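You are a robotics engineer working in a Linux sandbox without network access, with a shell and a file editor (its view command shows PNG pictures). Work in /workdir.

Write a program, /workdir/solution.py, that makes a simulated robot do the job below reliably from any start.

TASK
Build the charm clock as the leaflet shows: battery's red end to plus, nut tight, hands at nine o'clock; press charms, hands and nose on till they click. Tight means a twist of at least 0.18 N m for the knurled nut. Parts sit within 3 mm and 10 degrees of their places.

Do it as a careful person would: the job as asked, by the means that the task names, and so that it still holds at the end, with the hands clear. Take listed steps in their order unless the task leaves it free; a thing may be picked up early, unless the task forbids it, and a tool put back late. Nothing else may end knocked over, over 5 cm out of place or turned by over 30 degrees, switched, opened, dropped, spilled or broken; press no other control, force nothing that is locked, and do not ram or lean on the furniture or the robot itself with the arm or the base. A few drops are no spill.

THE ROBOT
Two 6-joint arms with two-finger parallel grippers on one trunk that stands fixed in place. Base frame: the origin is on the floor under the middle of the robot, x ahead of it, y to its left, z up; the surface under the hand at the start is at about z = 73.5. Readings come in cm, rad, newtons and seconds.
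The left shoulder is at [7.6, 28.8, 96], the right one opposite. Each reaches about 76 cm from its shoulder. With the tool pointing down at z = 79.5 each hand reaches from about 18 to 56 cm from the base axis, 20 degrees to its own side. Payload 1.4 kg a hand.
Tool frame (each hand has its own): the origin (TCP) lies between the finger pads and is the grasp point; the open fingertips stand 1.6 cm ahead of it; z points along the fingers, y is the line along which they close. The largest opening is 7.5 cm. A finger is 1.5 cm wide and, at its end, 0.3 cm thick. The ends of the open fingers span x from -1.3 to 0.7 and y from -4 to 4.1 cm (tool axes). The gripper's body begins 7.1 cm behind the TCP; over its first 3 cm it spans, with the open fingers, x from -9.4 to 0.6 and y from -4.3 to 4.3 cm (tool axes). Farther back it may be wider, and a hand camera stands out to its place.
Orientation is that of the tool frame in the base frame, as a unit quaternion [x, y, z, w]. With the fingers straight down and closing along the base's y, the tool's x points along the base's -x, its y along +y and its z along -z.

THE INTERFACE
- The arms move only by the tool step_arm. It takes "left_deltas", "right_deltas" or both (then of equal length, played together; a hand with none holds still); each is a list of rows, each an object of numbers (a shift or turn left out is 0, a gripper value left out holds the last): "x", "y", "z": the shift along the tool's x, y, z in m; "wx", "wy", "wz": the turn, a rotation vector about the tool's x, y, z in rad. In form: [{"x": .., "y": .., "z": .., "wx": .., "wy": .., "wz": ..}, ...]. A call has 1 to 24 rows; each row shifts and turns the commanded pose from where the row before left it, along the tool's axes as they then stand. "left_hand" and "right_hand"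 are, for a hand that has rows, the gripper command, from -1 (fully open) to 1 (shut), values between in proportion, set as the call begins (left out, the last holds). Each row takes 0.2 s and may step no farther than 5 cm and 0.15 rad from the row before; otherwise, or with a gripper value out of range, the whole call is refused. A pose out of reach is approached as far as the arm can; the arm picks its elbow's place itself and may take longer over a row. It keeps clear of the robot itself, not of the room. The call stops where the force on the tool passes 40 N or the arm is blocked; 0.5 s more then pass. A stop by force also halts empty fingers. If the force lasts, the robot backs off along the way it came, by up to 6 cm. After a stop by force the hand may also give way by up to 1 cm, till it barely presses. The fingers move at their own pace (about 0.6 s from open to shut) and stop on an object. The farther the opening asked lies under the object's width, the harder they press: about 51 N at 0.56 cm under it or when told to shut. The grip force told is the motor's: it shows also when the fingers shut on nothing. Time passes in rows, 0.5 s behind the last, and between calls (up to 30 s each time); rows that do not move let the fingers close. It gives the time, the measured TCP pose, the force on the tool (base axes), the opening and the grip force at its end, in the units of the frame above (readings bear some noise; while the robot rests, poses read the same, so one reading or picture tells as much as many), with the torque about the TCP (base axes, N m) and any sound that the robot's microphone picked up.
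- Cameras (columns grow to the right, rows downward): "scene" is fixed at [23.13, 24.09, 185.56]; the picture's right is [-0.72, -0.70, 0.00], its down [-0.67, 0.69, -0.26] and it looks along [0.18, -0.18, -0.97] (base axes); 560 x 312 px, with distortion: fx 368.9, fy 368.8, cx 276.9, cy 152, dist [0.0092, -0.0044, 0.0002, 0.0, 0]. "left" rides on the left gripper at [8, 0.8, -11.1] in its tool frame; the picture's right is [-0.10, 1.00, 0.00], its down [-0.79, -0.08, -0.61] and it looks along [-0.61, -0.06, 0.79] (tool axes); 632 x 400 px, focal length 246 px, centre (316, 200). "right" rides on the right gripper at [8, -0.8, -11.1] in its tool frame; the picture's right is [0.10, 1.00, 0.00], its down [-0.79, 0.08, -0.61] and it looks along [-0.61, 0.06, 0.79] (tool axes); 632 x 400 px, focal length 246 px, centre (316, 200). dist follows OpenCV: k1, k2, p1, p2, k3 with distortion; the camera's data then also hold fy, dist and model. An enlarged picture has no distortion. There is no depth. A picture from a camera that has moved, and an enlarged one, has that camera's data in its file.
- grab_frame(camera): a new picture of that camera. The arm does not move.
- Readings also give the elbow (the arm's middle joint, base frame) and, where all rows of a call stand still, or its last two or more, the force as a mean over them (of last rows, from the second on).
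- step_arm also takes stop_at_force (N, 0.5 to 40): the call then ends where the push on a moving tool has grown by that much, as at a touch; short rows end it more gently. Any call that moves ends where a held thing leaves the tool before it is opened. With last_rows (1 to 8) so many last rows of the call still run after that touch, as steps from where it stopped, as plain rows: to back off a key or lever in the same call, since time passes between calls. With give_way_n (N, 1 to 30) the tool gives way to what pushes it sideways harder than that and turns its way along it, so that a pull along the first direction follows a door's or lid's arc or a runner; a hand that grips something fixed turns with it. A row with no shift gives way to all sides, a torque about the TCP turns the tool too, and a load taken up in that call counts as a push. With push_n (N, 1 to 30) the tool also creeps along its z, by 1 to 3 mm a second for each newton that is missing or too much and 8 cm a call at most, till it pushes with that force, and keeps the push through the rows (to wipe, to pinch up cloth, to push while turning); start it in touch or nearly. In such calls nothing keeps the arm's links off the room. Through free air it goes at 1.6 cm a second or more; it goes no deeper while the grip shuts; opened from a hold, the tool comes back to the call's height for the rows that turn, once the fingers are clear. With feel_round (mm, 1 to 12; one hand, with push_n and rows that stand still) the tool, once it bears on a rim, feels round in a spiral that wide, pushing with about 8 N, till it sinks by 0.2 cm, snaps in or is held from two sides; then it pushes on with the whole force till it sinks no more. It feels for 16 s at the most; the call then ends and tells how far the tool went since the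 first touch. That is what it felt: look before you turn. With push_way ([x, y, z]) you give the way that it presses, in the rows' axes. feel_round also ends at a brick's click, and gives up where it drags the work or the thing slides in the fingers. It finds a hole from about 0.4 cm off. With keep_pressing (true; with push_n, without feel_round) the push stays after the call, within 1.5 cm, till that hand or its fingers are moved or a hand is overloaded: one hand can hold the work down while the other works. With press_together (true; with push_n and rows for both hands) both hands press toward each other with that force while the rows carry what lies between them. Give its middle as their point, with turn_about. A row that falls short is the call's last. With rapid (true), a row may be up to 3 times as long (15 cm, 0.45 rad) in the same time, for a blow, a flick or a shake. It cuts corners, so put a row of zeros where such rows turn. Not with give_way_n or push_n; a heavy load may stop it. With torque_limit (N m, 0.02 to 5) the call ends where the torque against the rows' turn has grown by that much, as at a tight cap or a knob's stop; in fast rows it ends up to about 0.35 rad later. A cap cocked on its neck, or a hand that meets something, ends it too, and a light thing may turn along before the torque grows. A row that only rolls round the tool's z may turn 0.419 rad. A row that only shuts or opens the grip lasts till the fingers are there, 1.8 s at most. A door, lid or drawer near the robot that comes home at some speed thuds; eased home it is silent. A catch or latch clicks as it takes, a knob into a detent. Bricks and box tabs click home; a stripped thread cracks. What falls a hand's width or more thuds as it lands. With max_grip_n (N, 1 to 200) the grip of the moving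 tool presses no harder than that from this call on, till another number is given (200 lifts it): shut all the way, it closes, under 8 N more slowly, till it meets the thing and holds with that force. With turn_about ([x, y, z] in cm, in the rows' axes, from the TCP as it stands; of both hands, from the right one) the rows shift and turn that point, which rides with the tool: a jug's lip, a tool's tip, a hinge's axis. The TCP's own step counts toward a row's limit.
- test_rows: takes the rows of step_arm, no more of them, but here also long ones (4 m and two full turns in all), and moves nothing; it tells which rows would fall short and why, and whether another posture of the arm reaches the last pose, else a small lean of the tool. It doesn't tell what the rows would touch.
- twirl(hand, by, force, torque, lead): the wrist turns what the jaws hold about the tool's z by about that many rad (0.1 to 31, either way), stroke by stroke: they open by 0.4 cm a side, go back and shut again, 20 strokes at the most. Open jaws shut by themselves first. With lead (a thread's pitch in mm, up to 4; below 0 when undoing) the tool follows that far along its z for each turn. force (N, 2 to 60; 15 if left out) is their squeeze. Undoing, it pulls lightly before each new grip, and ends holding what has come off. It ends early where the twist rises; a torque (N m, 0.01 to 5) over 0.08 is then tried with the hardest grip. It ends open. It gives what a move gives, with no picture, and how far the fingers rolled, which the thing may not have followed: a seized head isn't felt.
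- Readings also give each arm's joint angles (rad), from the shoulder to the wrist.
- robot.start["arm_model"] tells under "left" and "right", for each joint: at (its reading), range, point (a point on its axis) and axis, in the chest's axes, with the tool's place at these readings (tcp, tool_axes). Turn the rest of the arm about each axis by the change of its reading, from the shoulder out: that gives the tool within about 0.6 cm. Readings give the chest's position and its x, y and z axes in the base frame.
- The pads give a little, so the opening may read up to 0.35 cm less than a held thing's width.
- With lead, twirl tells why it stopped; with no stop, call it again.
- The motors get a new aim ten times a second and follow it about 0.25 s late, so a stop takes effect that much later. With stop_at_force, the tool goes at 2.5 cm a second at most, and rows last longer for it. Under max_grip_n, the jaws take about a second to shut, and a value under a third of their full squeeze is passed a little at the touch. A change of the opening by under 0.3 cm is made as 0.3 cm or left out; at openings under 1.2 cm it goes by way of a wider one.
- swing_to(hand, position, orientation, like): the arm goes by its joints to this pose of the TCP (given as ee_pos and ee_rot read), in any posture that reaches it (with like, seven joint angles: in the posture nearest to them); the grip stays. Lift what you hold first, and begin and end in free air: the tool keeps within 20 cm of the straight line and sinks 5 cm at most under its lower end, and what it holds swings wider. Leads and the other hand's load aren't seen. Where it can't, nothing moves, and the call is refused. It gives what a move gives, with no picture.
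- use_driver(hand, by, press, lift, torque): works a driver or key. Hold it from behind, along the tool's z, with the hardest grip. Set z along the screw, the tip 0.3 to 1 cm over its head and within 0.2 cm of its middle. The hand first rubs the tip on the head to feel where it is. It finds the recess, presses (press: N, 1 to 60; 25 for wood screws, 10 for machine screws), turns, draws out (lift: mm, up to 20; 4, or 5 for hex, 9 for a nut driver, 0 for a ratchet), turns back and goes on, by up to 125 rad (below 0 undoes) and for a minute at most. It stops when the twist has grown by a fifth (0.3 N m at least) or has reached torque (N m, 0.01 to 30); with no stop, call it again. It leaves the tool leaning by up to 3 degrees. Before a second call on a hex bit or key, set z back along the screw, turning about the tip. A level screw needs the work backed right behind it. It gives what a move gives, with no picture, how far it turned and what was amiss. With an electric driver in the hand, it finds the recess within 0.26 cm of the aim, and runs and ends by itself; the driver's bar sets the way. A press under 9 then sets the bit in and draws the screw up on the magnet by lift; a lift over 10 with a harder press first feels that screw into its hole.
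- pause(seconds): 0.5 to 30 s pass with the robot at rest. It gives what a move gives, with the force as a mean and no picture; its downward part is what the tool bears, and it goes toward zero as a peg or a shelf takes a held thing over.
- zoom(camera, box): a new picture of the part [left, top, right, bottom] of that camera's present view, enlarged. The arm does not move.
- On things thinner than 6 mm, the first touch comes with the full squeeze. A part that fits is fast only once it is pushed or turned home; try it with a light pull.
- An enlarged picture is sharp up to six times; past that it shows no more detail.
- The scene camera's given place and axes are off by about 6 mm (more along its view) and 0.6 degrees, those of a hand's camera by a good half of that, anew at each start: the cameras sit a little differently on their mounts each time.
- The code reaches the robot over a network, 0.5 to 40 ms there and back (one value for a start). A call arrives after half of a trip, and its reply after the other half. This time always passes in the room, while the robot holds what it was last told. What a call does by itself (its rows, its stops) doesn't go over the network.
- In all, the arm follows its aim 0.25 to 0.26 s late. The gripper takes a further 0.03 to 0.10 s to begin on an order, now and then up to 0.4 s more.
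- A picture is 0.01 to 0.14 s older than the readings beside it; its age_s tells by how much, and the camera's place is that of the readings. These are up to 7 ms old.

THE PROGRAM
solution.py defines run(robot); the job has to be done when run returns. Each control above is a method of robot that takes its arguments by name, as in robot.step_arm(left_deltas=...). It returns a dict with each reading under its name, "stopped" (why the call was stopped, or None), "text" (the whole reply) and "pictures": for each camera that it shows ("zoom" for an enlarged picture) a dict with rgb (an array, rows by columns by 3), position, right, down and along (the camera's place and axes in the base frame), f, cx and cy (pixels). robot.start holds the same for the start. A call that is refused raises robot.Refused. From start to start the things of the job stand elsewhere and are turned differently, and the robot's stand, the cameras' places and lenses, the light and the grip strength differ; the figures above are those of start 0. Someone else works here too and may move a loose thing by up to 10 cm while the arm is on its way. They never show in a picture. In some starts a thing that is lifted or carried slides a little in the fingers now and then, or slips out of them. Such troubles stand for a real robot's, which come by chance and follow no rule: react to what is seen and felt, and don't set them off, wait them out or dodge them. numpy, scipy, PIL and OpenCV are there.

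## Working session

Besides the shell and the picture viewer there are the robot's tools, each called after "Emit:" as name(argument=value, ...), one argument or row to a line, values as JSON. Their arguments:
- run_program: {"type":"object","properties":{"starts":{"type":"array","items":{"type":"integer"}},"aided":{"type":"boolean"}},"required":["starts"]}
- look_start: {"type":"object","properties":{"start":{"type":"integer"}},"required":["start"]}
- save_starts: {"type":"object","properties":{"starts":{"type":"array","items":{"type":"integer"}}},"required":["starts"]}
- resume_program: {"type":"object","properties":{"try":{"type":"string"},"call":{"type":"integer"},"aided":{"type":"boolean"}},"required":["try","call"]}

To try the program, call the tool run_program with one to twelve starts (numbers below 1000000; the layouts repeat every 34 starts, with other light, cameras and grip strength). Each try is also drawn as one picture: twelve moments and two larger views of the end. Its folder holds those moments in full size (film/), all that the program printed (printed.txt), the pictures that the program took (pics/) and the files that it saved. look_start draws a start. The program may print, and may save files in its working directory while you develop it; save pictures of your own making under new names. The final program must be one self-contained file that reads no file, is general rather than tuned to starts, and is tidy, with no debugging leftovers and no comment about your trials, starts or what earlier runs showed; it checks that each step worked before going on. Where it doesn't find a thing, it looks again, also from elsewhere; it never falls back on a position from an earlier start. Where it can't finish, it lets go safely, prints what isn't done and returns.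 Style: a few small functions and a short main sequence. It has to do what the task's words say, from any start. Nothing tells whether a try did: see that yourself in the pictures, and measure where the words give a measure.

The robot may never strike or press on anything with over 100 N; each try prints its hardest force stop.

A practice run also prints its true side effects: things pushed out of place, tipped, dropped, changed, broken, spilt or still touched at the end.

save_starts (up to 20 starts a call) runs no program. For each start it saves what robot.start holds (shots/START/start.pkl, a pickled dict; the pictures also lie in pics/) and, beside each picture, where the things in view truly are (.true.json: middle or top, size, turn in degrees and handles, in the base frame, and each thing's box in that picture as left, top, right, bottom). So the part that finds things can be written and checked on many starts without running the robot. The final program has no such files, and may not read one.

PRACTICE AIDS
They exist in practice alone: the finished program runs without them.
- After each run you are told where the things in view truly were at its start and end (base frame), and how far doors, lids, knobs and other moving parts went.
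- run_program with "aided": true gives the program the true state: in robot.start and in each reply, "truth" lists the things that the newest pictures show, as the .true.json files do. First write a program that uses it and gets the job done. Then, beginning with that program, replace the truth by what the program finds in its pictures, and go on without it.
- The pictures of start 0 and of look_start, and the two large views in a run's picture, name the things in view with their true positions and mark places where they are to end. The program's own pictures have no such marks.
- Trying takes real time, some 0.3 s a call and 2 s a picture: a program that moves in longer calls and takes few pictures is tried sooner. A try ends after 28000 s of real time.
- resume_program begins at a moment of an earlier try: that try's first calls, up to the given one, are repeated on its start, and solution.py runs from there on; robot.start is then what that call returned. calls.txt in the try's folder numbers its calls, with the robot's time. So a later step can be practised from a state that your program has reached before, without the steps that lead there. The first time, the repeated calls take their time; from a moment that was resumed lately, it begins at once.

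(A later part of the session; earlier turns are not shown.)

```bash
cd /workdir; cat src/i_fit* src/j_main*; cat dev/mk.sh dev/final.sh dev/x13.py dev/sum.sh dev/dbg.py dev/lib.py
```

```text
# ---------------------------------------------------------------- fitting the parts

PRESSES, NUT_PUSH, TIGHT = (8, 16, 22), 7, 0.36


def lower(load, goal, step):
    """Lowers a load in short moves, each aimed anew, until it is down or blocked."""
    arm = load.arm
    arm.move(load.tool_at(goal, step.entry + 0.4), least=4)
    report('near', load, goal)  # DBG
    stalls = 0
    for _ in range(16):
        height = load.height(goal)
        arm.follow(arm.line(load.tool_at(goal, max(height - 0.7, step.rest - 0.35))), 0, least=5)
        report('down', load, goal)  # DBG
        stalls = stalls + 1 if load.height(goal) > height - 0.2 else 0
        if load.gone or load.height(goal) < step.rest + 0.1 or stalls == 2:
            return


def press_home(arm):
    """Presses harder and harder until it clicks. Tells whether it did."""
    for push in PRESSES:
        if not arm.clicked:
            arm.press(push)
            log_text('   press', push, arm.reply[arm.side + '_contact_force'], arm.clicked)  # DBG
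    return arm.clicked


def seat(bench, load, place, step):
    """Brings a load down on its place and presses it home. Where it does not go in, it is lifted and aimed anew.

    The dial hides the shaft from the camera, so its aim goes round the expected place instead.
    A part that has had a mishap and will not click is taken to be face down, which may look just the same.
    """
    arm, blind, aim, refusals = load.arm, step.name == 'dial', np.zeros(2), 0
    arm.travel(load.tool_at(bench.base.pose @ place, step.entry + 1.5))
    for attempt in range(9):
        if not blind and not bench.locate(arm, load.layers):
            raise Trouble('the clock has moved')
        load.check(moved(bench.clock(), bench.base.pose))
        if load.tips < KINDS[step.name].least_tip - 0.02 * max(6 - attempt, 0):
            raise Trouble(f'the {step.name} has slid too deep between the fingers')
        arm.clicked = False
        lower(load, shift(*aim) @ bench.base.pose @ place, step)
        arm.press(3)
        report('touch', load, bench.base.pose @ place)  # DBG
        if not blind:
            bench.locate(arm, load.layers)
        miss = (load.pose - bench.base.pose @ place)[:3, 3]
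        log_text('   MISS', step.name, arm.side, 'aim', aim * 10, 'miss', miss * 10, 'tips', load.tips)  # DBG
        entered = not load.gone and miss[2] < step.rest + 0.5 and norm(miss[:2]) < step.slack
        seated = arm.clicked or entered and (not step.clicks or press_home(arm))
        arm.press(0)
        if seated:
            return
        arm.lift(max(step.entry - miss[2], 0) + 4.5)
        refusals += entered
        if refusals == 3:
            break
        arm.move(load.tool_at(bench.base.pose @ place, max(step.entry, miss[2]) + 1.5), least=2, rest=2)
        aim = oval(0.3, count=7)[3 * attempt % 7] * (attempt > 0) if blind else aim - 0.5 * np.clip(miss[:2], -0.2, 0.2)
    if refusals == 3 and f'{step.name}, face down' in bench.kinds([step.name]):
        load.thing.name += ', face down'
    raise Trouble(f'the {step.name} does not go on')


def nut_strokes(bench):
    """The arm with the best stroke round the shaft, and its tool's poses relative to the nut's seat."""
    axis, choices = bench.base.pose @ shift(z=DIAL_SEAT + MUZZLE_TOP), []
    for arm in bench.arms:
        outward = np.arctan2(*(axis - arm.shoulder)[1::-1, 3])
        for pitch in np.arange(0.1, 0.7, 0.05):
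            tools = np.array([tool_on(Grip(heading, 0, 0, 0, 0.3, 0), pitch) for heading in outward + np.arange(2, -2, -0.06)])
            able = arm.margin(shift(*axis[:3, 3]) @ tools) > 0.12
            runs, _ = ndimage.label(able)
            tools = tools[able & (runs == np.bincount(runs[able], minlength=1).argmax())]
            choices.append((min(len(tools), 45) - 40 * pitch + 20 * (len(tools) > 12), arm, tools))
    return max(choices, key=lambda choice: choice[0])[1:]


def screw(arm, tools, slow):
    """Turns the gripped nut through these poses, leaning on it so that the clock stays put.

    Once the twist has grown it goes on in a few short steps. Returns how many of these are left, or None when the nut is tight.
    """
    done = 0
    while done < len(tools) - 1 and arm.opening > 2:
        part = tools[done + 1:done + (2 if slow else 22)]
        stopped = arm.follow(list(inverse(arm.shoulder, part)), NUT_PUSH, rest=2 if slow else 0, least=3 if slow else 1,
                             **({} if slow else {'torque_limit': 0.12}))
        log_text('screw', slow, arm.torque, (arm.pose @ np.r_[PAD, 1] - tools[0] @ np.r_[PAD, 1])[:3], np.degrees(yaw_of(arm.pose @ turn(1, np.pi))), arm.opening, arm.reply[arm.side + '_contact_force'][2], stopped and stopped[:60])  # DBG
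        if slow and arm.torque > TIGHT:
            return None
        slow = 3 if stopped or arm.torque > 0.13 else max(slow - 1, 0)
        done = max(done + 1, norm(tools[:, :3, :3] - arm.pose[:3, :3], axis=(1, 2)).argmin())
    return slow


def nut_gap(bench, arm):
    """How far the camera sees the nut above its seat."""
    if not bench.locate(arm, reach=1.2):
        raise Trouble('the clock has moved')
    dial, nut = (Thing(thing.name, bench.base.pose @ thing.pose) for thing in bench.fitted[1:3])
    tag('nut')  # DBG
    picture = arm.look(around(nut, 1.5))
    pose, _ = refine(picture, nut.model, nut.pose, (0.05, 0.05, 0.5, 0.005, 0.005, 0.01), 0.4, dial.layers,
                     moved(shaft_model(5.9), bench.base.pose) + picture.fingers)
    log_text('nut gap', (pose - nut.pose)[2, 3], _)  # DBG
    return (pose - nut.pose)[2, 3]


def tighten(bench):
    """Screws the nut down stroke by stroke until the twist shows that it is tight."""
    arm, tools = nut_strokes(bench)
    bench.use(arm)
    slow = 0
    for stroke in range(1500 // len(tools)):
        axis = shift(*carry(bench.base.pose, [0, 0, DIAL_SEAT + MUZZLE_TOP]))
        if stroke:
            back = norm(tools[:, :3, :3] - arm.pose[:3, :3], axis=(1, 2)).argmin()
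            arm.follow(list(inverse(arm.shoulder, shift(z=1.2) @ axis @ tools[back::-1][::-2][::-1])), rest=3)
        else:
            arm.travel(shift(z=1.2) @ axis @ tools[0], opening=4.2)
        if not bench.locate(arm, reach=1.2):
            raise Trouble('the clock has moved')
        axis = shift(*carry(bench.base.pose, [0, 0, DIAL_SEAT + MUZZLE_TOP]))
        for _ in range(3):
            arm.come_down(axis @ tools[0])
            if norm(arm.miss(axis @ tools[0]) / [0.5, 0.5, 0.3]) < 1:
                break
        arm.grip(0)
        if abs(arm.opening - 2.45) < 0.25:
            level = shift(z=(arm.pose - axis @ tools[0])[2, 3])
            log_text('nut grip', arm.opening, (arm.pose - axis @ tools[0])[:3, 3])  # DBG
            arm.press(NUT_PUSH)
            slow = screw(arm, level @ axis @ tools, slow)
        arm.relax()
        arm.grip(4.2)
        if slow is None:
            arm.lift()
            if nut_gap(bench, arm) > 0.25:
                raise Trouble('the nut has stuck above its seat')
            bench.tight = True
            return
    raise Trouble('the nut does not get tight')


def fit(bench, step):
    """Does one step of the leaflet."""
    load, place = fetch(bench, step)
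    seat(bench, load, place, step)
    bench.load = None
    bench.loose.remove(load.thing)
    bench.fitted.append(Thing(step.name, place))
    load.let_go(0.8)
    bench.locate(load.arm, reach=1.2)
    tag('after'); load.arm.look(around(Thing(step.name, bench.base.pose @ place), 1))  # DBG
    log_text('truth', [(t['centre'], t['foot_top_z'], t['yaw'], t['tilt']) for t in load.arm.robot.last.get('truth', []) if step.name in t['name'] and norm(t['centre'][:2] - (bench.base.pose @ place)[:2, 3]) < 4], (bench.base.pose @ place)[:3, 3], np.degrees(yaw_of(bench.base.pose @ place)))  # DBG


# ---------------------------------------------------------------- the job

ATTEMPTS = 8


def persist(bench, action, *arguments):
    """Does something, and after a mishap sorts things out and tries again."""
    bench.tried = []
    for attempt in range(ATTEMPTS):
        try:
            if attempt:
                recover(bench)
            return action(bench, *arguments)
        except Trouble:
            log_text('TROUBLE', sys.exc_info()[1])  # DBG
            bench.tried += bench.tried[-1:]
            if attempt == ATTEMPTS - 1:
                raise


def build(bench):
    if bench.base: return resume(bench)  # DBG
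    persist(bench, Bench.set_up)
    snap(bench, 'setup'); log_text('LOOSE', sorted(t.name for t in bench.loose))  # DBG
    for step in STEPS[2:]:
        persist(bench, bring_near, step)
    snap(bench, 'near'); return resume(bench)  # DBG
    for step in STEPS:
        persist(bench, fit, step)
        if step.name == 'nut':
            persist(bench, tighten)


def withdraw(bench):
    """Lets go of what is held and takes both hands out of the way."""
    set_aside(bench)
    for arm in bench.arms:
        arm.park()


def run(robot):
    bench = Bench(robot)
    try:
        build(bench)
        print('The clock is built.')
    except (Trouble, robot.Refused) as trouble:
        left = [step.name for step in STEPS[len(bench.fitted):]]
        print(f'Stopped, as {trouble}. Not done:', ', '.join(['tightening the nut'] * (not bench.tight) + left))
    for _ in range(ATTEMPTS):
        try:
            return withdraw(bench)
        except (Trouble, robot.Refused) as trouble:
            print(f'The hands are not clear yet, as {trouble}.')
#!/bin/bash
# mk.sh script [run call]
cd /workdir; cat src/[a-y]_*.py dev/dbg.py "$1" > solution.py
if [ -n "$2" ]; then echo "STATE='$(base64 -w0 runs/$2/state_$3.pkl)'" >> solution.py; fi
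python -m py_compile solution.py
#!/bin/bash
cd /workdir; cat src/[a-y]_*.py | grep -v '# DBG$' > solution.py; python -m py_compile solution.py; python -m pyflakes solution.py 2>/dev/null; wc -l solution.py


def resume(bench):
    for step in STEPS[len(bench.fitted):]:
        log_text('STEP', len(bench.fitted), step.name)
        persist(bench, fit, step)
        if step.name == 'nut':
            persist(bench, tighten)
        snap(bench, step.name)
    log_text('DONE'); print('DONE')


def main(bench,extra):
    try:
        build(bench)
    finally:
        withdraw(bench)
#!/bin/bash
# sum.sh runprefix
cd /workdir/runs
for r in $(ls -d $1_start* | sort -V); do echo -n "== $r: "; grep -E "TROUBLE|STEP|>>|DONE|Error" $r/text.txt | grep -v -E "torque grew|shut on nothing" | sed -E 's/stopped in row [0-9]+ \((l|r)[a-z]+ hand\)://; s/; the commanded.*//; s/\(the readings.*//; s/ +/ /g' | grep -v "met something" | awk '/STEP/{printf "%s%s ",$1,substr($4,1,3); next}{printf "{%s} ",substr($0,1,60)}'; echo; done
import pickle, sys, time, traceback
TAG = ['']
CALLS = [0]
def tag(t): TAG[0] = t
class Counted:
    def __init__(self, robot): self._r = robot; self.start = robot.start; self.Refused = robot.Refused; self.last = robot.start
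    def __getattr__(self, name):
        f = getattr(self._r, name)
        def call(**kw):
            CALLS[0] += 1
            self.last = f(**kw)
            return self.last
        return call
def log(kind, arm, **kw):
    e = dict(kind=kind, call=CALLS[0], tag=TAG[0], side=arm.side, reading=arm.reading, offsets=arm.offsets, pose=arm.pose, lens=arm.lens, opening=arm.opening, truth=arm.robot.last.get('truth'), **kw)
    if kind == 'pic':
        d = dict(kw['data']); d['rgb'] = cv2.imencode('.png', d['rgb'][..., ::-1])[1]; e['data'] = d
    else:
        e['reply'] = {k: v for k, v in arm.reply.items() if k != 'pictures'}
        extra = [l for l in arm.reply['text'].split('\n') if not l.startswith(('time', 'left_', 'right_', 'chest', 'stops so far', 'heard')) and 'joints allow' not in l]
        if any(l.strip() for l in extra): log_text('   >>', ' | '.join(l for l in extra if l.strip())[:400])
    with open('log.pkl', 'ab') as f: pickle.dump(e, f)
np.set_printoptions(precision=2, suppress=True, linewidth=170)
def log_text(*a):
    with open('text.txt', 'a') as f: print(f'[{CALLS[0]}]', *[round(float(x), 2) if isinstance(x, (float, np.floating)) else x for x in a], file=f)
def report(label, load, goal):
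    arm = load.arm; log_text('  ', label, (untwist(inv(goal) @ load.pose) * [10, 10, 10, 57.3, 57.3, 57.3]).round(1), 'F', arm.reply[arm.side + '_contact_force'], arm.reply.get('heard') or '')
def freeze(x):
    if isinstance(x, Thing): return ('Thing', x.name, x.pose, x.share, x.likeness)
    if isinstance(x, list): return [freeze(y) for y in x]
    return x
def thaw(x):
    if isinstance(x, tuple) and len(x) == 5 and isinstance(x[0], str) and x[0] == 'Thing': return Thing(*x[1:])
    if isinstance(x, list): return [thaw(y) for y in x]
    return x
def snap(bench, label, **extra):
    arms = [{k: ({a: b for a, b in v.items() if a != 'pictures'} if k == 'reply' else v) for k, v in arm.__dict__.items() if k != 'robot'} for arm in bench.arms]
    state = dict(call=CALLS[0], arms=arms, bench={k: freeze(v) for k, v in bench.__dict__.items() if k not in ('arms', 'tried', 'dice')}, extra={k: freeze(v) for k, v in extra.items()})
    pickle.dump(state, open(f'state_{CALLS[0]}.pkl', 'wb')); log_text('SNAP', label)
def restore(robot, state):
    CALLS[0] = state['call']
    bench = Bench.__new__(Bench); bench.load = None; bench.tried = []; bench.dice = np.random.default_rng(0); bench.tight = False; bench.upset = set(); bench.__dict__.update({k: thaw(v) for k, v in state['bench'].items()}); bench.arms = []
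    for d in state['arms']:
        arm = Arm.__new__(Arm); arm.load = np.zeros(6); arm.clicked = False; arm.torque = 0; arm.__dict__.update(d); arm.robot = robot; bench.arms.append(arm)
    for t in bench.fitted:
        if t.pose[2, 3] > 50: t.pose = [s.place for s in STEPS if s.name == t.name][0]
    return bench, {k: thaw(v) for k, v in state['extra'].items()}
def run(robot):
    robot = Counted(robot)
    try:
        if 'STATE' in globals():
            import base64
            bench, extra = restore(robot, pickle.loads(base64.b64decode(STATE)))
        else:
            bench, extra = Bench(robot), None
        main(bench, extra)
    except Exception:
        log_text(traceback.format_exc()); print(traceback.format_exc().strip().split("\n")[-1][:150])
import glob,pickle,json,sys,time
src=''.join(open(f).read() for f in sorted(glob.glob('/workdir/src/[a-y]_*.py')))
exec(compile(src,'src','exec'))
from mont import montage
np.set_printoptions(precision=2,suppress=True,linewidth=170)
def mkpic(d,cam=None,fingers=()): return Picture(d['rgb'],d['f'],(d['cx'],d['cy']),camera_pose(d) if cam is None else cam,fingers)
def overlay(pic,things,im=None,extra=()):
    im=pic.rgb.copy() if im is None else im
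    for t in things:
        L=t.layers if isinstance(t,Thing) else t
        P=outline_samples(pic,L,range(len(L)))[0]
        for u in pic.project(P).astype(int): im[u[1],u[0]]=(0,0,255)
        if isinstance(t,Thing):
            u=pic.project(t.pose[:3,3]).astype(int); cv2.putText(im,f'{t.name} {t.share:.2f}',(int(u[0])-20,int(u[1])-12),0,0.35,(255,255,0))
    return im
SMALL=SMALL_PARTS
def loadlog(run):
    f=open(sorted(glob.glob(f'/workdir/runs/{run}*/log.pkl'),key=len)[0],'rb'); L=[]
    while True:
        try: e=pickle.load(f)
        except EOFError: return L
        e['i']=len(L); L.append(e)
def rgbof(e): return np.ascontiguousarray(cv2.imdecode(e['data']['rgb'],1)[...,::-1])
def poseof(e,offsets=None): return e['pose'] if 'pose' in e else forward(SHOULDERS[e['side']],e['reading']+(e['offsets'] if offsets is None else offsets))
def picof(e,offsets=None,lens=None):
    d=e['data']; P=poseof(e,offsets)
    return Picture(rgbof(e),d['f'],(d['cx'],d['cy']),P@(e['lens'] if lens is None else lens),moved(finger_model(e['opening']),P))
def pics(L,t=''): return [e for e in L if e['kind']=='pic' and e['tag'].startswith(t)]
def log(*a,**k): pass
def tag(t): pass
def log_text(*a): print(*[round(float(x), 2) if isinstance(x, (float, np.floating)) else x for x in a])
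import re
NAMES={'bear face dial':'dial','clock battery':'battery','knurled nut':'nut','pink heart charm':'heart','gold star charm':'star','hour hand':'hour hand','minute hand':'minute hand'}
def truth_things(lst):
    out=[]
    for t in lst:
        n=NAMES.get(t['name'],t['name'].replace(' charm',''))
        if 'nose' in n: n='nose'
        if n not in KINDS: continue
        yaw=np.radians(t['yaw']+(90 if n=='hour hand' else 0)); P=points_of(KINDS[n].model); mid=(P.min(0)+P.max(0))/2
        out.append(Thing(n,flat(*t['centre'][:2],t['foot_top_z'][0],yaw)@shift(-mid[0],-mid[1],0),1))
    return out
def truth_of(k):
    T={}
    for f in glob.glob(f'/workdir/shots/{k%34}/pics/*.true.json'):
        for t in json.load(open(f))['things']: T[(t['name'],tuple(t['centre']))]=t
    return truth_things(T.values())
def fake(run,call):
    S=pickle.load(open(f'/workdir/runs/{run}/state_{call}.pkl','rb'))
    th=lambda x: Thing(*x[1:]) if isinstance(x,tuple) else [th(y) for y in x] if isinstance(x,list) else x
    b=Bench.__new__(Bench); b.tried=[]; b.dice=np.random.default_rng(0); b.tight=False; b.upset=set(); b.__dict__.update({k:th(v) for k,v in S['bench'].items()}); b.arms=[]
    for d in S['arms']:
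        a=Arm.__new__(Arm); a.__dict__.update(d); b.arms.append(a)
    return b
```

```bash
cd /workdir; cat src/b_models*; cat dev/o8.py; cat dev/x15.py
```

```text
# ---------------------------------------------------------------- solid models
# A model is a list of layers, painted in order. A layer is a union of convex point clouds of one colour.

Layer = namedtuple('Layer', 'colour pieces traced', defaults=[True])

MAT, WOOD, TAN, BLACK = (150, 175, 150), (206, 174, 119), (248, 220, 155), (59, 58, 54)
GOLD, WHITE, ROSE, IRIS = (192, 157, 66), (258, 260, 234), (278, 196, 198), (100, 160, 212)
RED, GREEN, BLUE, YELLOW, PINK = (215, 45, 65), (80, 152, 85), (56, 128, 207), (245, 215, 70), (240, 165, 192)
BASE_TOP, DIAL_SEAT, DIAL_FACE, MUZZLE_TOP, RIM_HEIGHT = 1.14, 3.06, 0.6, 1.69, 0.28
SHAFT = ((0.394, 5.56), (0.304, 6.35), (0.217, 7.35), (0.141, 8.22))
BATTERY_Y, RING = -5.58, 8.3
# Sections through a finger: tool z, least and greatest x, thickness.
FINGER = np.array([[1.6, -0.39, 0.49, 0.24], [1.48, -0.75, 0.615, 0.275], [-1.15, -2.67, 0.615, 0.75], [-5.2, -5.45, 0.615, 2.44]])


def oval(a, b=None, x=0.0, y=0.0, power=1.0, count=32):
    angle = np.arange(count) * 2 * np.pi / count
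    unit = np.c_[np.cos(angle), np.sin(angle)]
    return np.sign(unit) * abs(unit) ** power * [a, b or a] + [x, y]


def prism(outline, *heights):
    return np.vstack([np.c_[outline, np.full(len(outline), z)] for z in heights])


def block(x0, x1, y0, y1, *heights):
    return prism([[x0, y0], [x1, y0], [x1, y1], [x0, y1]], *heights)


def lathe(*profile, x=0.0, y=0.0, count=32):
    return np.vstack([prism(oval(r, r, x, y, count=count), z) for r, z in profile])


def bevelled(outline, low, high, bevel):
    outline = np.asarray(outline, float)
    along = np.roll(outline, -1, 0) - np.roll(outline, 1, 0)
    outward = along[:, ::-1] * [1, -1] / norm(along, axis=1, keepdims=True) * bevel
    return np.vstack([prism(outline - (1 - np.cos(a)) * outward, low + bevel * (1 - np.sin(a)), high - bevel * (1 - np.sin(a)))
                      for a in np.radians([0, 25, 50, 90])])


def mirrored(half):
    return np.vstack([half, np.multiply(half[::-1], [-1, 1])])


def pair(piece):
    return [piece, piece * [-1, 1, 1]]


def moved(model, pose):
    return [layer._replace(pieces=[carry(pose, piece) for piece in layer.pieces]) for layer in model]


def points_of(model):
    return np.vstack([piece for layer in model for piece in layer.pieces])


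def shaft_model(low):
    lows = [low] + [top for _, top in SHAFT]
    colours = ((163, 140, 66), (150, 148, 128), (163, 140, 66), (137, 135, 110))
    return [Layer(colour, [lathe((r, max(z, low)), (r, top))])
            for colour, z, (r, top) in zip(colours, lows, SHAFT) if top > low]


def base_model():
    top, y = BASE_TOP, BATTERY_Y
    corners = np.vstack([oval(0.3, 0.3, i, j, count=12) for i in (-2.49, 2.49) for j in (-2.49, 2.49)])
    black = [bevelled(cv2.convexHull(corners.astype(np.float32))[:, 0], top, DIAL_SEAT, 0.29)]
    black += pair(lathe((0.78, top), (0.78, DIAL_SEAT), x=3.6, y=3.0))
    black += pair(lathe((0.48, top), (0.48, 3.78), (0.29, 3.97), x=3.6, y=3.0))
    black += pair(block(2.63, 2.91, y - 1.06, y + 1.06, top, 2.0))
    for side in (-1, 1):
        black += pair(block(1.32, 2.91, y + side * 0.78, y + side * 1.06, top, 2.0))
    posts = [lathe((0.6, top), (0.6, DIAL_SEAT), x=i, y=j) for i in (-5.9, 5.9) for j in (-5.9, 5.9)]
    minus, plus = pair(block(-4.21, -3.36, y - 0.09, y + 0.09, top))
    return [Layer(WOOD, [lathe((9.37, 0), (9.37, top), count=96)]),
            Layer((191, 80, 62), [plus, block(3.69, 3.88, y - 0.42, y + 0.42, top)]), Layer(BLACK, [minus]),
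            Layer(WOOD, posts, False), Layer(BLACK, black)] + shaft_model(DIAL_SEAT)


def dial_model():
    face, disc = DIAL_FACE, oval(10.56, count=120)
    brow = pair(prism([[0, 0], [10.2, 2.8], [9.9, 5.6], [5.7, 9.7], [4.0, 9.8]], 0, face))
    ears = pair(prism(oval(2.6, 2.6, 8.05, 8.05), 0, face))
    return [Layer(TAN, [prism(np.vstack([disc[55:], disc[:6]]), 0, face), prism(disc[23:38], 0, face)]),
            Layer(TAN, brow + ears + [prism(np.vstack([disc[23:38] * 0.99, [[-8, 0], [8, 0]]]), face)], False),
            Layer(ROSE, pair(prism(oval(1.3, 1.3, 8.49, 8.49), face)) + pair(prism(oval(1.11, 0.81, 4.4, -1.6), face))),
            Layer(WHITE, pair(prism(oval(1.41, 1.11, 3.6, 3.0), face))),
            Layer(IRIS, pair(prism(oval(0.85, 0.85, 3.6, 3.0), face))),
            Layer(BLACK, pair(prism(oval(0.56, 0.56, 3.6, 3.0), face)), False),
            Layer(WHITE, [lathe((2.28, face), (2.28, MUZZLE_TOP), count=64)]),
            Layer(BLACK, [lathe((0.43, MUZZLE_TOP))])]


def bear_model(colour):
    head = mirrored([[0.02, -1.22], [0.42, -1.21], [0.84, -1.12], [1.2, -0.94], [1.46, -0.69], [1.57, -0.39],
                     [1.615, -0.08], [1.56, 0.21], [1.46, 0.52], [1.23, 0.79], [0.87, 0.98], [0.42, 1.04], [0.02, 1.07]])
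    top = 1.11
    body = [bevelled(head, 0, top, 0.125)] + pair(bevelled(oval(0.46, 0.52, 1.153, 0.868, count=24), 0, top, 0.125))
    spots = pair(prism(oval(0.217, 0.217, 1.197, 1.012), top)) + pair(prism(oval(0.28, 0.237, 1.062, -0.46), top))
    return [Layer(colour, body), Layer((245, 215, 220), spots),
            Layer(WHITE, pair(prism(oval(0.386, 0.266, 0.686, 0.175), top))),
            Layer(IRIS, pair(prism(oval(0.17, 0.25, 0.686, 0.175), top)), False)]


def heart_model():
    half = [[-0.03, -1.27], [0.09, -1.26], [0.31, -1.12], [0.64, -0.78], [0.96, -0.47], [1.19, -0.2], [1.32, 0.04],
            [1.4, 0.325], [1.38, 0.64], [1.21, 0.91], [0.95, 1.1], [0.625, 1.105], [0.355, 0.98], [0.145, 0.83],
            [0.045, 0.6], [-0.4, -0.1], [-0.3, -0.9]]
    return [Layer(PINK, pair(bevelled(half, 0, 1.11, 0.125)))]


def star_model():
    flanks = [[0.45, 0], [0.405, 0.8], [0.126, 1.38], [0.044, 1.472], [0.01, 1.502]], [[0.5, 0], [0.589, 0.6], [0.317, 0.95]]
    rays = [bevelled(mirrored(flank), 0, 1.085, 0.1) for flank in flanks]
    return [Layer(GOLD, [carry(turn(2, k * 2 * np.pi / 5), ray) for k in range(5) for ray in rays])]


def hand_model(colour, length, half_width, hole):
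    blade = mirrored([[half_width, 0.3], [half_width, length - 0.77], [0.001, length]])
    return [Layer(colour, [prism(blade, 0.035, 0.18), lathe((0.742, 0), (0.742, 0.8))]),
            Layer(tuple(np.multiply(colour, 0.4)), [lathe((hole, 0.8))], False)]


def nose_model():
    angle = np.radians(np.arange(0, 91, 15))
    return [Layer((75, 48, 42), [lathe((0.89, 0), *zip(0.42 + 0.47 * np.cos(angle), 0.94 + 0.4 * np.sin(angle)))])]


def battery_model():
    cell = [Layer(GREEN, [lathe((0.69, -2.45), (0.69, 1.33))]), Layer((175, 60, 52), [lathe((0.69, 1.33), (0.69, 2.45))])]
    return moved(cell, shift(z=0.7) @ turn(1, np.pi / 2))


def finger_model(opening):
    """The fingers and the gripper's body in the tool frame."""
    def slab(*levels):
        return np.vstack([block(x0, x1, opening / 2, opening / 2 + thick, z) for z, x0, x1, thick in levels])
    tip, root = slab(*FINGER[:3]), slab(*FINGER[2:])
    return [Layer(BLACK, [tip, tip * [1, -1, 1], root, root * [1, -1, 1]]),
            Layer(BLACK, [block(-9.4, 1.0, -6.5, 6.5, -6.6, -11)], False)]


# A grip: the heading across the jaws and its middle in the part's frame, the width there, the fingertips' height,
# and a cost (from 3 up it only serves to fetch the part).
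Grip = namedtuple('Grip', 'heading x y width tip cost')
# A kind of part. Charms have a least height for the fingertips, which must stay above the rims on the dial.
# A fallen part is a kind of its own, with its stance and the kind that it becomes when it is tipped forward.
Kind = namedtuple('Kind', 'model symmetry grips least_tip stance tips_to', defaults=[-1.0, np.eye(4), None])


def both_ways(*grips):
    return [grip._replace(heading=np.radians(grip.heading + half)) for grip in grips for half in (0, 180)]


def any_way(width, tip, cost, y=0.0):
    return both_ways(*[Grip(heading, 0, y, width, tip, cost) for heading in range(0, 180, 15)])


BEAR_GRIPS = both_ways(Grip(90, 0, 0.1, 3.17, 0.6, 0), Grip(0, 0, -0.1, 2.4, 0.6, 0.5)) + any_way(3.3, 0.3, 4)
HEART_GRIPS = both_ways(Grip(135, 0.28, 0.04, 2.4, 0.6, 0), Grip(45, -0.28, 0.04, 2.4, 0.6, 0),
                        Grip(90, 0, 0.4, 2.8, 0.6, 0.7)) + any_way(2.7, 0.3, 4, 0.1)
STAR_GRIPS = both_ways(*[Grip(90 + a, -0.46 * np.sin(np.radians(a)), 0.46 * np.cos(np.radians(a)), 2.85, 0.6, 0)
                         for a in range(0, 360, 72)])
HAND_GRIPS = both_ways(*[Grip(90 + a, 0, 0, 1.48, 0.25, abs(a) / 30) for a in (-20, -10, 0, 10, 20)]) + any_way(1.48, 0.33, 3)
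BATTERY_GRIPS = both_ways(Grip(0, 0, 0, 1.38, 0.3, 0), Grip(90, 0, 0, 4.9, 0.3, 3),
                          *[Grip(a, 0, 0, 2.0, 0.3, 3 + abs(a) / 20) for a in (-45, -30, -15, 15, 30, 45)])
KINDS = {
    'base': Kind(base_model(), 1, []),
    'dial': Kind(dial_model(), 1, any_way(4.56, 0.9, 0)),
    'battery': Kind(battery_model(), 1, BATTERY_GRIPS),
    'nut': Kind([Layer(GOLD, [lathe((1.255, 0), (1.255, 0.9), count=48)]), Layer((70, 55, 25), [lathe((0.425, 0.9))])],
                24, any_way(2.5, 0.3, 0)),
    'green bear': Kind(bear_model(GREEN), 1, BEAR_GRIPS, 0.43),
    'blue bear': Kind(bear_model(BLUE), 1, BEAR_GRIPS, 0.43),
    'yellow bear': Kind(bear_model(YELLOW), 1, BEAR_GRIPS, 0.43),
    'red bear': Kind(bear_model(RED), 1, BEAR_GRIPS, 0.43),
    'heart': Kind(heart_model(), 1, HEART_GRIPS, 0.43),
    'star': Kind(star_model(), 5, STAR_GRIPS, 0.43),
    'hour hand': Kind(hand_model((54, 53, 50), 4.19, 0.395, 0.31), 1, HAND_GRIPS),
    'minute hand': Kind(hand_model((66, 118, 195), 6.15, 0.274, 0.23), 1, HAND_GRIPS),
    'nose': Kind(nose_model(), 24, any_way(1.74, 0.35, 0)),
}
SMALL_PARTS = list(KINDS)[2:]


def fallen_kind(part, rotation, heading, symmetry, tips_to):
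    """The kind for a part that lies turned by this rotation, and is to be tipped toward that heading."""
    body = KINDS[part].model[:1]
    stance = rotation @ shift(z=-points_of(body)[:, 2].max() / 2)
    points = carry(stance, points_of(body))
    low, high = points.min(0), points.max(0)
    (x, y, _), (width, depth, _) = (low + high) / 2, high - low
    grips = [Grip(np.radians(heading), x, min(high[1] - 0.9, 0), width, 0.4, 0)]
    grips += both_ways(Grip(90, x, 0, width, 0.4, 3), Grip(0, x, y, depth, 0.4, 3))
    stance = shift(z=-low[2]) @ stance
    return Kind(moved(body, stance), symmetry, grips, stance=stance, tips_to=tips_to)


def fallen_kinds(part, *sides):
    """The ways in which a dropped part may lie: on its edge with one of these sides (degrees round it) down, or face down."""
    kinds = {f'{part}, on side {side}': fallen_kind(part, turn(0, np.pi / 2) @ turn(2, np.radians(-90 - side)), 90,
                                                   2 if side % 180 == 90 and part != 'nose' else 1, part) for side in sides}
    if part != 'nut':
        kinds[f'{part}, face down'] = fallen_kind(part, turn(1, np.pi), sides[0], KINDS[part].symmetry, next(iter(kinds)))
    return kinds


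for fallen in [('nut', 90), ('nose', 90), ('star', 270), ('heart', 90, 225, 315),
               *[(name, 90, 270, 0, 180) for name in SMALL_PARTS if 'bear' in name]]:
    KINDS.update(fallen_kinds(*fallen))


def part_of(name):
    return name.split(',')[0]


@dataclass(eq=False)
class Thing:
    """A thing, with the share of its outline and the likeness of its colours where it was seen."""
    name: str
    pose: np.ndarray
    share: float = 0.0
    likeness: float = 0.0

    @property
    def part(self):
        return part_of(self.name)

    @property
    def fallen(self):
        return self.name != self.part

    @property
    def score(self):
        return self.share + self.likeness - 0.1 * self.fallen

    @property
    def model(self):
        return KINDS[self.name].model

    @property
    def layers(self):
        return moved(self.model, self.pose)

    @property
    def middle(self):
        points = points_of(self.model)
        return carry(self.pose, (points.min(0) + points.max(0)) / 2)

    @property
    def radius(self):
        return norm(points_of(self.model)[:, :2], axis=1).max()

    def overlaps(self, other):
        return norm((self.middle - other.middle)[:2]) < 2.2

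    def turns(self):
        """The poses in which it looks the same as now."""
        symmetry = KINDS[self.name].symmetry
        return self.pose @ turn(2, np.arange(symmetry) * 2 * np.pi / symmetry)


# ---------------------------------------------------------------- the leaflet

# A step: the part, its place on the base, how far above that it may first touch and where it rests unpressed,
# whether it has to click, and from how far aside it still finds its way in.
Step = namedtuple('Step', 'name place entry rest clicks slack', defaults=[0.8])


def charm(name, hour):
    angle = hour * np.pi / 6
    return Step(name, shift(RING * np.sin(angle), RING * np.cos(angle), DIAL_SEAT + DIAL_FACE), RIM_HEIGHT, 0, True, 0.19)


def on_shaft(name, height, rest, clicks, yaw=0.0):
    return Step(name, flat(0, 0, height, yaw), SHAFT[-1][1] - height, rest, clicks)


STEPS = [Step('battery', shift(0, BATTERY_Y, BASE_TOP), 0.9, 0.45, True),
         on_shaft('dial', DIAL_SEAT, 0, False), on_shaft('nut', DIAL_SEAT + MUZZLE_TOP, 0.45, False),
         charm('green bear', 9), charm('blue bear', 6), charm('yellow bear', 3), charm('red bear', 12),
         *[charm('heart', hour) for hour in (11, 1, 5, 7)], *[charm('star', hour) for hour in (10, 2, 4, 8)],
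         on_shaft('hour hand', 5.9, 0, True, np.pi / 2), on_shaft('minute hand', 6.8, 0, True),
         on_shaft('nose', 7.7, 0, True)]
FINISHED = [layer for step in STEPS for layer in Thing(step.name, step.place).layers]


from o6 import *
def P(s,T):
    F=feats(s,T); sg=1 if s=='left' else -1; H=np.vstack([F['cam'],F['body'],F['fing'],carry(T,block(2,5,-2,2,-10,-12))])
    return np.maximum(H[:,0]-16,H[:,2]-86.5).min(),np.array([F['el'][0],(F['el'][0]+F['j4'][0])/2,F['j4'][0],F['j5'][0]])*[1,sg,1],np.degrees(inverse(SHOULDERS[s],T))*[sg,1,1,1,sg,sg]
for s,T in B:
    b,W,q=P(s,T)
    if b>0.6 and q[0]<-25: print(round(b,1),W.round(0).ravel(),q.round(0))
FF=[P(*f) for f in FREE]; W=np.array([f[1] for f in FF]); Q=np.array([f[2] for f in FF]); print(Q[:,0].min())
for k,n in enumerate(('el','mid','j4','j5')):
    print(n,[(y,round(W[sel,k,0].min(),1)) for y in range(-20,30,5) for sel in [abs(W[:,k,1]-y)<2.5] if sel.any()])


def resume(bench):
    pass


def truth_near(bench, thing):
    return [(t['name'][:10], t['centre'], t['yaw'], t['tilt']) for t in bench.arms[0].robot.last.get('truth', []) if norm(t['centre'][:2] - thing.pose[:2, 3]) < 2.5]


def tip_once(bench, box):
    name = box[0].name
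    for _ in range(8):
        thing = min(bench.known(box[0].part), key=lambda t: apart(t.pose, box[0].pose))
        if thing.name != name:
            log_text('TEST changed kind', thing.name); box[0] = thing; return bench.arms[0]
        move = next_move(bench, [thing], bench.base.pose)
        load = pick_up(bench, move)
        if load:
            load.put_down(move.stop); bench.load = None
            box[0] = thing
            if thing.name != name:
                return move.arm
    raise Trouble('test: not tipped')


def refind(bench, arm, box):
    thing = box[0]
    bench.loose.remove(thing); bench.upset.add(thing.part)
    bench.use(arm)
    bench.look_around(arm, thing.pose[:3, 3], thing.part)
    found = [t for t in bench.loose if apart(t.pose, thing.pose) < 3]
    log_text('TEST believed', thing.name, thing.pose[:2, 3], np.degrees(yaw_of(thing.pose)), 'found', [(t.name, round(t.share, 2), round(t.likeness, 2), t.pose[:2, 3], round(np.degrees(yaw_of(t.pose)))) for t in found], 'truth', truth_near(bench, thing))
    if found: box[0] = found[0]
    else: bench.loose.append(thing)


def main(bench, extra):
    try:
        build(bench)
        k = int(abs(bench.base.pose[1, 3]) * 7) % 4
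        for part in ('star', 'heart', ['green bear', 'blue bear', 'yellow bear', 'red bear'][k], 'nose'):
            try:
                box = [min(bench.known(part), key=lambda t: apart(t.pose, shift(35, 0)))]
                box[0].name += ', face down'
                for _ in range(4):
                    arm = persist(bench, tip_once, box)
                    refind(bench, arm, box)
                    if not box[0].fallen: break
            except Exception:
                log_text('TEST', traceback.format_exc())
            snap(bench, part)
        print('DONE')
    finally:
        withdraw(bench)
```

```bash
cd /workdir; cat src/c_vision*; cat dev/ed.py; ls runs | tail -30
```

```text
# ---------------------------------------------------------------- vision

LYING, LEANING = (0.3, 0.3, 0.4, 0.01, 0.01, 0.15), (0.5, 0.5, 0.8, 0.15, 0.15, 0.15)


def tone(rgb):
    """Colour as logarithms, with brightness counting little, so that light and shade matter less."""
    rgb = np.asarray(rgb, np.float32)
    logs = np.log(np.maximum(rgb, 0.2 * rgb.max(-1, keepdims=True)) + 6)
    return logs - 0.7 * logs.mean(-1, keepdims=True)


def shaded(colour, beside):
    """The colour of a side face, which is darker and mirrors what lies beside it."""
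    beside = np.asarray(beside, float)
    return np.asarray(colour) * 0.5 * (beside / beside.mean(-1, keepdims=True)) ** 0.8


def glaring(colour, share=0.4):
    return (1 - share) * np.asarray(colour) + share * np.array(WHITE)


class Picture:
    def __init__(self, rgb, focal, centre, camera, fingers=()):
        self.rgb, self.focal, self.centre, self.camera = rgb, focal, np.asarray(centre, float), camera
        self.fingers = list(fingers)
        self.size = np.array(rgb.shape[1::-1])
        self.smooth = cv2.GaussianBlur(rgb.astype(np.float32), (0, 0), 0.7)
        self.tone = tone(self.smooth)

    def project(self, points):
        local = (np.asarray(points) - self.camera[:3, 3]) @ self.camera[:3, :3]
        return self.centre + self.focal * local[..., :2] / np.maximum(local[..., 2:], 0.3)

    def on_plane(self, pixels, z):
        rays = np.insert((pixels - self.centre) / self.focal, 2, 1, axis=-1) @ self.camera[:3, :3].T
        return self.camera[:3, 3] + rays * (z - self.camera[2, 3]) / np.minimum(rays[..., 2:], -1e-3)

    def scale(self, point):
        """Pixels for a centimetre at this point."""
        return self.focal / max((point - self.camera[:3, 3]) @ self.camera[:3, 2], 0.3)

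    def paint(self, layers):
        """A map of the layer on top at each pixel, and the outlines of the traced pieces."""
        labels, outlines = np.full(self.size[::-1], -1, np.int16), []
        for index, layer in enumerate(layers):
            for piece in layer.pieces:
                pixels = self.project(piece)
                if (pixels.max(0) > 0).all() and (pixels.min(0) < self.size).all():
                    hull = cv2.convexHull(pixels.astype(np.float32), returnPoints=False)[:, 0]
                    cv2.fillConvexPoly(labels, np.round((pixels[hull] - 0.5) * 16).astype(np.int32), index, shift=4)
                    if layer.traced:
                        outlines.append((index, piece[hull], pixels[hull]))
        return labels, outlines


def camera_pose(data):
    pose = shift(*data['position'])
    pose[:3, :3] = Rotation.from_matrix(np.c_[data['right'], data['down'], data['along']]).as_matrix()
    return pose


def outline_samples(picture, layers, own):
    """Points on the visible outlines of the layers in the range own, with normals and the colours on both sides."""
    labels, outlines = picture.paint(layers)
    rows = [np.zeros((0, 6))]
    for index, corners, pixels in outlines:
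        if index in own:
            sides = np.roll(pixels, -1, 0) - pixels
            lengths = norm(sides, axis=1) + 1e-9
            ends = np.cumsum(lengths)
            marks = np.arange(2, ends[-1], 4)
            i = np.searchsorted(ends, marks)
            share = ((ends[i] - marks) / lengths[i])[:, None]
            rows.append(np.c_[corners[i] * share + np.roll(corners, -1, 0)[i] * (1 - share),
                              sides[i, ::-1] * [1, -1] / lengths[i, None], np.full(len(i), index)])
    rows = np.vstack(rows)
    pixels = picture.project(rows[:, :3])
    inside = ((pixels > 4) & (pixels < picture.size - 4)).all(1)
    rows, pixels = rows[inside], pixels[inside]
    inner, outer = (labels[tuple((pixels + step * rows[:, 3:5]).astype(int).T[::-1])] for step in (-1.3, 1.6))
    colours = np.array([layer.colour for layer in layers] + [MAT], float)
    seen = (inner == rows[:, 5]) & (outer < inner) & (colours[inner] != colours[outer]).any(1)
    return rows[seen, :3], rows[seen, 3:5], colours[inner[seen]], colours[outer[seen]]


def find_edges(picture, pixels, normals, inner, outer, reach):
    """Along each normal: where the colour changes from inner to outer, and how well it does."""
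    steps = np.arange(-reach - 2, reach + 2.01, 0.5)
    path = pixels[:, None] + steps[:, None] * normals[:, None] - 0.5
    across = normals[:, None, ::-1] * [-1.2, 1.2]

    def sample(image):
        return sum(cv2.remap(image, (path + k * across).astype(np.float32), None, cv2.INTER_LINEAR,
                             borderMode=cv2.BORDER_REPLICATE) for k in (-1, 0, 1)) / 3

    tones, scores = sample(picture.tone), []
    change = tones[:, :-8] - tones[:, 8:]
    for colour in (inner, shaded(inner, outer), glaring(inner)):
        wanted = (tone(colour) - tone(outer))[:, None]
        size = norm(wanted, axis=2) + 1e-6
        along = (change * wanted).sum(2) / size
        aside = np.sqrt(np.maximum((change ** 2).sum(2) - along ** 2, 0))
        scores.append((np.minimum(along, 1.2 * size + 0.2 * along) - 0.7 * aside) / size)
    score = np.max(scores, 0)
    row, best = np.arange(len(pixels)), np.argmax(score * (1 - 0.3 * (steps[4:-4] / reach) ** 2), 1)
    ramp = sample(picture.smooth)[row[:, None], best[:, None] + np.arange(9)]
    span = (ramp[:, 0] - ramp[:, 8])[:, None]
    share = np.clip(((ramp - ramp[:, 8:]) * span).sum(2) / ((span ** 2).sum(2) + 1e-6), -0.2, 1.2)
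    offset = steps[best] + 0.5 * (share.sum(1) - 0.5)
    return pixels + offset[:, None] * normals, np.clip((score[row, best] - 0.15) / 0.3, 0, 1)


def refine(picture, model, prior, spread, reach=0.3, behind=(), before=None, start=None):
    """Fits a model's outlines to the picture. Returns its pose and the share of the outline that was found."""
    behind, before = list(behind), picture.fingers if before is None else list(before)
    own = range(len(behind), len(behind) + len(model))
    stiffness = 1 / np.square(spread)
    six = np.zeros(6) if start is None else untwist(inv(prior) @ start)
    widest = np.clip(reach * picture.scale(prior[:3, 3]), 4, 40)
    for pixel_reach in np.geomspace(widest, 3, int(2 + widest ** 0.5)).round():
        pose = prior @ twist(six)
        points, normals, inner, outer = outline_samples(picture, behind + moved(model, pose) + before, own)
        if len(points) < 12:
            return pose, 0.0
        edges, trust = find_edges(picture, picture.project(points), normals, inner, outer, pixel_reach)
        points = carry(inv(pose), points)

        def misfit(values):
            return ((picture.project(carry(prior @ twist(values), points)) - edges) * normals).sum(1)

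        for tolerance in np.maximum(0.6, pixel_reach / 3 * 0.75 ** np.arange(4)):
            error = misfit(six)
            slope = np.stack([(misfit(six + 1e-4 * unit) - error) / 1e-4 for unit in np.eye(6)], 1)
            weight = trust / (1 + (error / tolerance) ** 2) ** 2 / (3 * tolerance) ** 2
            six = six - np.linalg.solve(slope.T @ (slope * weight[:, None]) + np.diag(stiffness),
                                        slope.T @ (weight * error) + stiffness * six)
    return prior @ twist(six), float(np.mean(trust * (abs(misfit(six)) < 1.5)))


def against_mat(picture):
    """The picture with the mat's light and shade evened out, a mask of the bare mat, and one of the open view."""
    grid = np.dstack(np.meshgrid(*(np.arange(n) + 0.5 for n in picture.size)))
    places = picture.on_plane(grid, TABLE)
    fingers = (picture.paint(picture.fingers)[0] >= 0).astype(np.uint8)
    view = cv2.dilate(fingers, np.ones((5, 5), np.uint8)) == 0
    hue = picture.tone - picture.tone.mean(2, keepdims=True)
    mat_hue = tone(MAT) - tone(MAT).mean()
    mat = view & (norm(hue - mat_hue, axis=2) < 0.2) & (hue[..., 1] - hue[..., 0] > 0) & (hue[..., 1] > 0.03)
    mat &= (abs(places[..., 0] - 48) < 34) & (abs(places[..., 1]) < 65)
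    if mat.sum() < 500:
        return picture.smooth, mat, view
    local = np.median(picture.smooth[mat], axis=0) * np.ones_like(picture.smooth)
    scale = picture.scale(np.median(places[mat], axis=0))
    for blur in (8, 3, 1.5):
        even = picture.smooth / local * MAT
        if blur < 8:
            mat = view & (norm(tone(even) - tone(MAT), axis=2) < 0.15)
        small = cv2.resize(np.dstack([picture.smooth, np.ones(mat.shape)]) * mat[..., None], None, fx=0.125, fy=0.125,
                           interpolation=cv2.INTER_AREA)
        sums = cv2.resize(cv2.GaussianBlur(small, (0, 0), blur * scale / 8), tuple(map(int, picture.size)))
        local = (sums[..., :3] + 0.02 * local) / (sums[..., 3:] + 0.02)
    even = (picture.smooth / local * MAT).astype(np.float32)
    return even, view & (norm(tone(even) - tone(MAT), axis=2) < 0.17), view


def erased(picture, even, layers):
    """The evened picture with bare mat wherever it shows what these layers lead one to expect."""
    labels, tones, result = picture.paint(layers)[0], tone(even), even.copy()
    for index in np.unique(labels[labels >= 0]):
        near = cv2.dilate((labels == index).astype(np.uint8), np.ones((7, 7), np.uint8)) > 0
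        near[near] = unlike(tones[near], layers[index].colour) < 0.3
        result[near] = MAT
    return result


def match(picture, even, view, name, place, slack, yaws=None):
    """Slides and turns a coloured drawing of the part over the picture. Returns the likeliest poses, with scores."""
    model, symmetry = KINDS[name].model, KINDS[name].symmetry
    points = points_of(model)
    middle = (points.min(0) + points.max(0)) / 2
    radius = norm(points - middle, axis=1).max()
    place = np.r_[place[:2], place[2] + middle[2]]
    pixels = picture.project(place + prism(oval(radius), -middle[2], middle[2]))
    zoom = min(1.0, (34 + 3 * radius) / np.ptp(pixels, axis=0).max())
    pad = int(slack * picture.scale(place) * zoom) + 1
    corner, size = pixels.min(0) - 4 / zoom, np.ceil(np.ptp(pixels, axis=0) * zoom).astype(int) + 9
    warp = np.c_[np.eye(2) * zoom, pad - (corner - 0.5) * zoom - 0.5]
    patch, valid = (cv2.warpAffine(cv2.GaussianBlur(image, (0, 0), 0.3 / zoom), warp, tuple(map(int, size + 2 * pad)))
                    for image in (even, view.astype(np.float32)))
    tones = tone(patch)
    from_mat = norm(tones - tone(MAT), axis=2)
    gains = []
    for layer in model:
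        off = unlike(tones, layer.colour)
        gains.append(((from_mat - off) / (from_mat + off + 0.05) * (valid > 0.9)).astype(np.float32))
    clutter = (np.clip(from_mat / 0.2 - 0.6, 0, 1) * (valid > 0.9)).astype(np.float32)
    canvas = Picture(np.zeros((*size[::-1], 3)), picture.focal * zoom, (picture.centre - corner) * zoom, picture.camera)
    found = []
    for yaw in np.radians(np.arange(0, 360 / symmetry, 15 if symmetry > 5 else 10)) if yaws is None else yaws:
        pose = flat(*place, yaw) @ shift(*-middle)
        labels = canvas.paint(moved(model, pose))[0]
        body = (labels >= 0).astype(np.float32)
        fringe = cv2.dilate(body, np.ones((7, 7), np.uint8)) - cv2.dilate(body, np.ones((3, 3), np.uint8))
        total = sum(cv2.matchTemplate(gain, (labels == index).astype(np.float32), cv2.TM_CCORR) for index, gain in enumerate(gains))
        _, score, _, at = cv2.minMaxLoc((total - 0.5 * cv2.matchTemplate(clutter, fringe, cv2.TM_CCORR)) / (body.sum() + 1))
        moved_to = picture.on_plane(picture.project(place) + (np.array(at) - pad) / zoom, place[2])
        found.append(Thing(name, shift(*(moved_to - place)) @ pose, likeness=score))
    scores = np.array([thing.score for thing in found])
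    peaks = (scores >= ndimage.maximum_filter1d(scores, 5, mode='wrap')) & (scores > scores.max() - 0.1)
    return [found[index] for index in np.argsort(-scores) if peaks[index]][:4]


def unlike(tones, colour):
    """How far tones are from a colour in light, in shade, overexposed or in glare."""
    looks = [colour, shaded(colour, MAT), np.multiply(colour, 0.6), np.minimum(glaring(colour, 0.25), [190, 205, 195]),
             *(glaring(colour, share) for share in (0.12, 0.25, 0.4, 0.65, 1))]
    return (norm(tones[..., None, :] - tone(looks), axis=-1) + [0, 0.03, 0.03, 0.06, 0.02, 0.04, 0.05, 0.09, 0.12]).min(-1)


def blobs(picture, even, mat, view):
    """Patches that stand out from the mat: the place on the table, the area in cm2 and the tones of each."""
    solid = cv2.morphologyEx((view & ~mat).astype(np.uint8), cv2.MORPH_OPEN, np.ones((2, 2), np.uint8))
    count, labels, stats, centres = cv2.connectedComponentsWithStats(solid)
    for index in range(1, count):
        place = picture.on_plane(centres[index] + 0.5, TABLE + 0.5) - [0, 0, 0.5]
        if stats[index, 4] > 25 and 12 < place[0] < 82 and abs(place[1]) < 68:
            yield place, stats[index, 4] / picture.scale(place) ** 2, tone(even[labels == index])


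def identify(picture, even, view, name, place, slack, spread, reach, yaws=None, behind=()):
    """The best fit of a kind of thing near a place."""
    best = Thing(name, shift(*place))
    for guess in match(picture, even, view, name, place, slack, yaws):
        nearby = yaw_of(guess.pose) + np.radians([-5, 0, 5])
        guess = match(picture, even, view, name, np.r_[guess.middle[:2], place[2]], 0.3 * slack + 0.2, nearby)[0]
        if guess.likeness > 0.05:
            fit = Thing(name, *refine(picture, guess.model, guess.pose, spread, reach, behind), guess.likeness)
            best = max(best, fit, key=lambda thing: thing.score)
    return best


def in_view(picture, view, thing):
    """Whether a thing lies inside the picture and mostly clear of the fingers."""
    pixels = picture.project(points_of(thing.layers))
    return ndimage.map_coordinates(view.astype(float), pixels.T[::-1], order=0).mean() > 0.9


def spot(picture, names):
    """The small parts that lie on the mat in this picture."""
    even, mat, view = against_mat(picture)
    found = []
    for place, area, tones in blobs(picture, even, mat, view):
        if 1.0 < area < 30:
            fits = [identify(picture, even, view, name, place, 0.8 if area < 12 else 2.5, LYING, 0.2)
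                    for name in names if np.mean(unlike(tones, KINDS[name].model[0].colour) < 0.3) > 0.25]
            for thing in sorted(fits, key=lambda fit: -fit.score):
                if thing.share > 0.5 and thing.score > 0.8 and in_view(picture, view, thing) and not any(map(thing.overlaps, found)):
                    found.append(thing)
    return found


def sub(path, a, b, n=1):
    path='/workdir/src/'+path if '/' not in path else path
    s=open(path).read(); assert s.count(a)>=1, (path,a); s=s.replace(a,b) if n==0 else s.replace(a,b,n); open(path,'w').write(s)
def between(path, a, b, new):
    path='/workdir/src/'+path if '/' not in path else path
    s=open(path).read(); i=s.index(a); j=s.index(b,i) if b else len(s); open(path,'w').write(s[:i]+new+s[j:])
029_start7
029_start8
029_start9
030_start11
031_start0
031_start1
031_start10
031_start11
031_start12
031_start13
031_start5
031_start9
032_start14
032_start15
032_start16
032_start17
032_start18
032_start19
032_start2
032_start3
032_start4
032_start6
032_start7
032_start8
033_start16
034_start15
034_start16
034_start3
034_start7
035_start3
```

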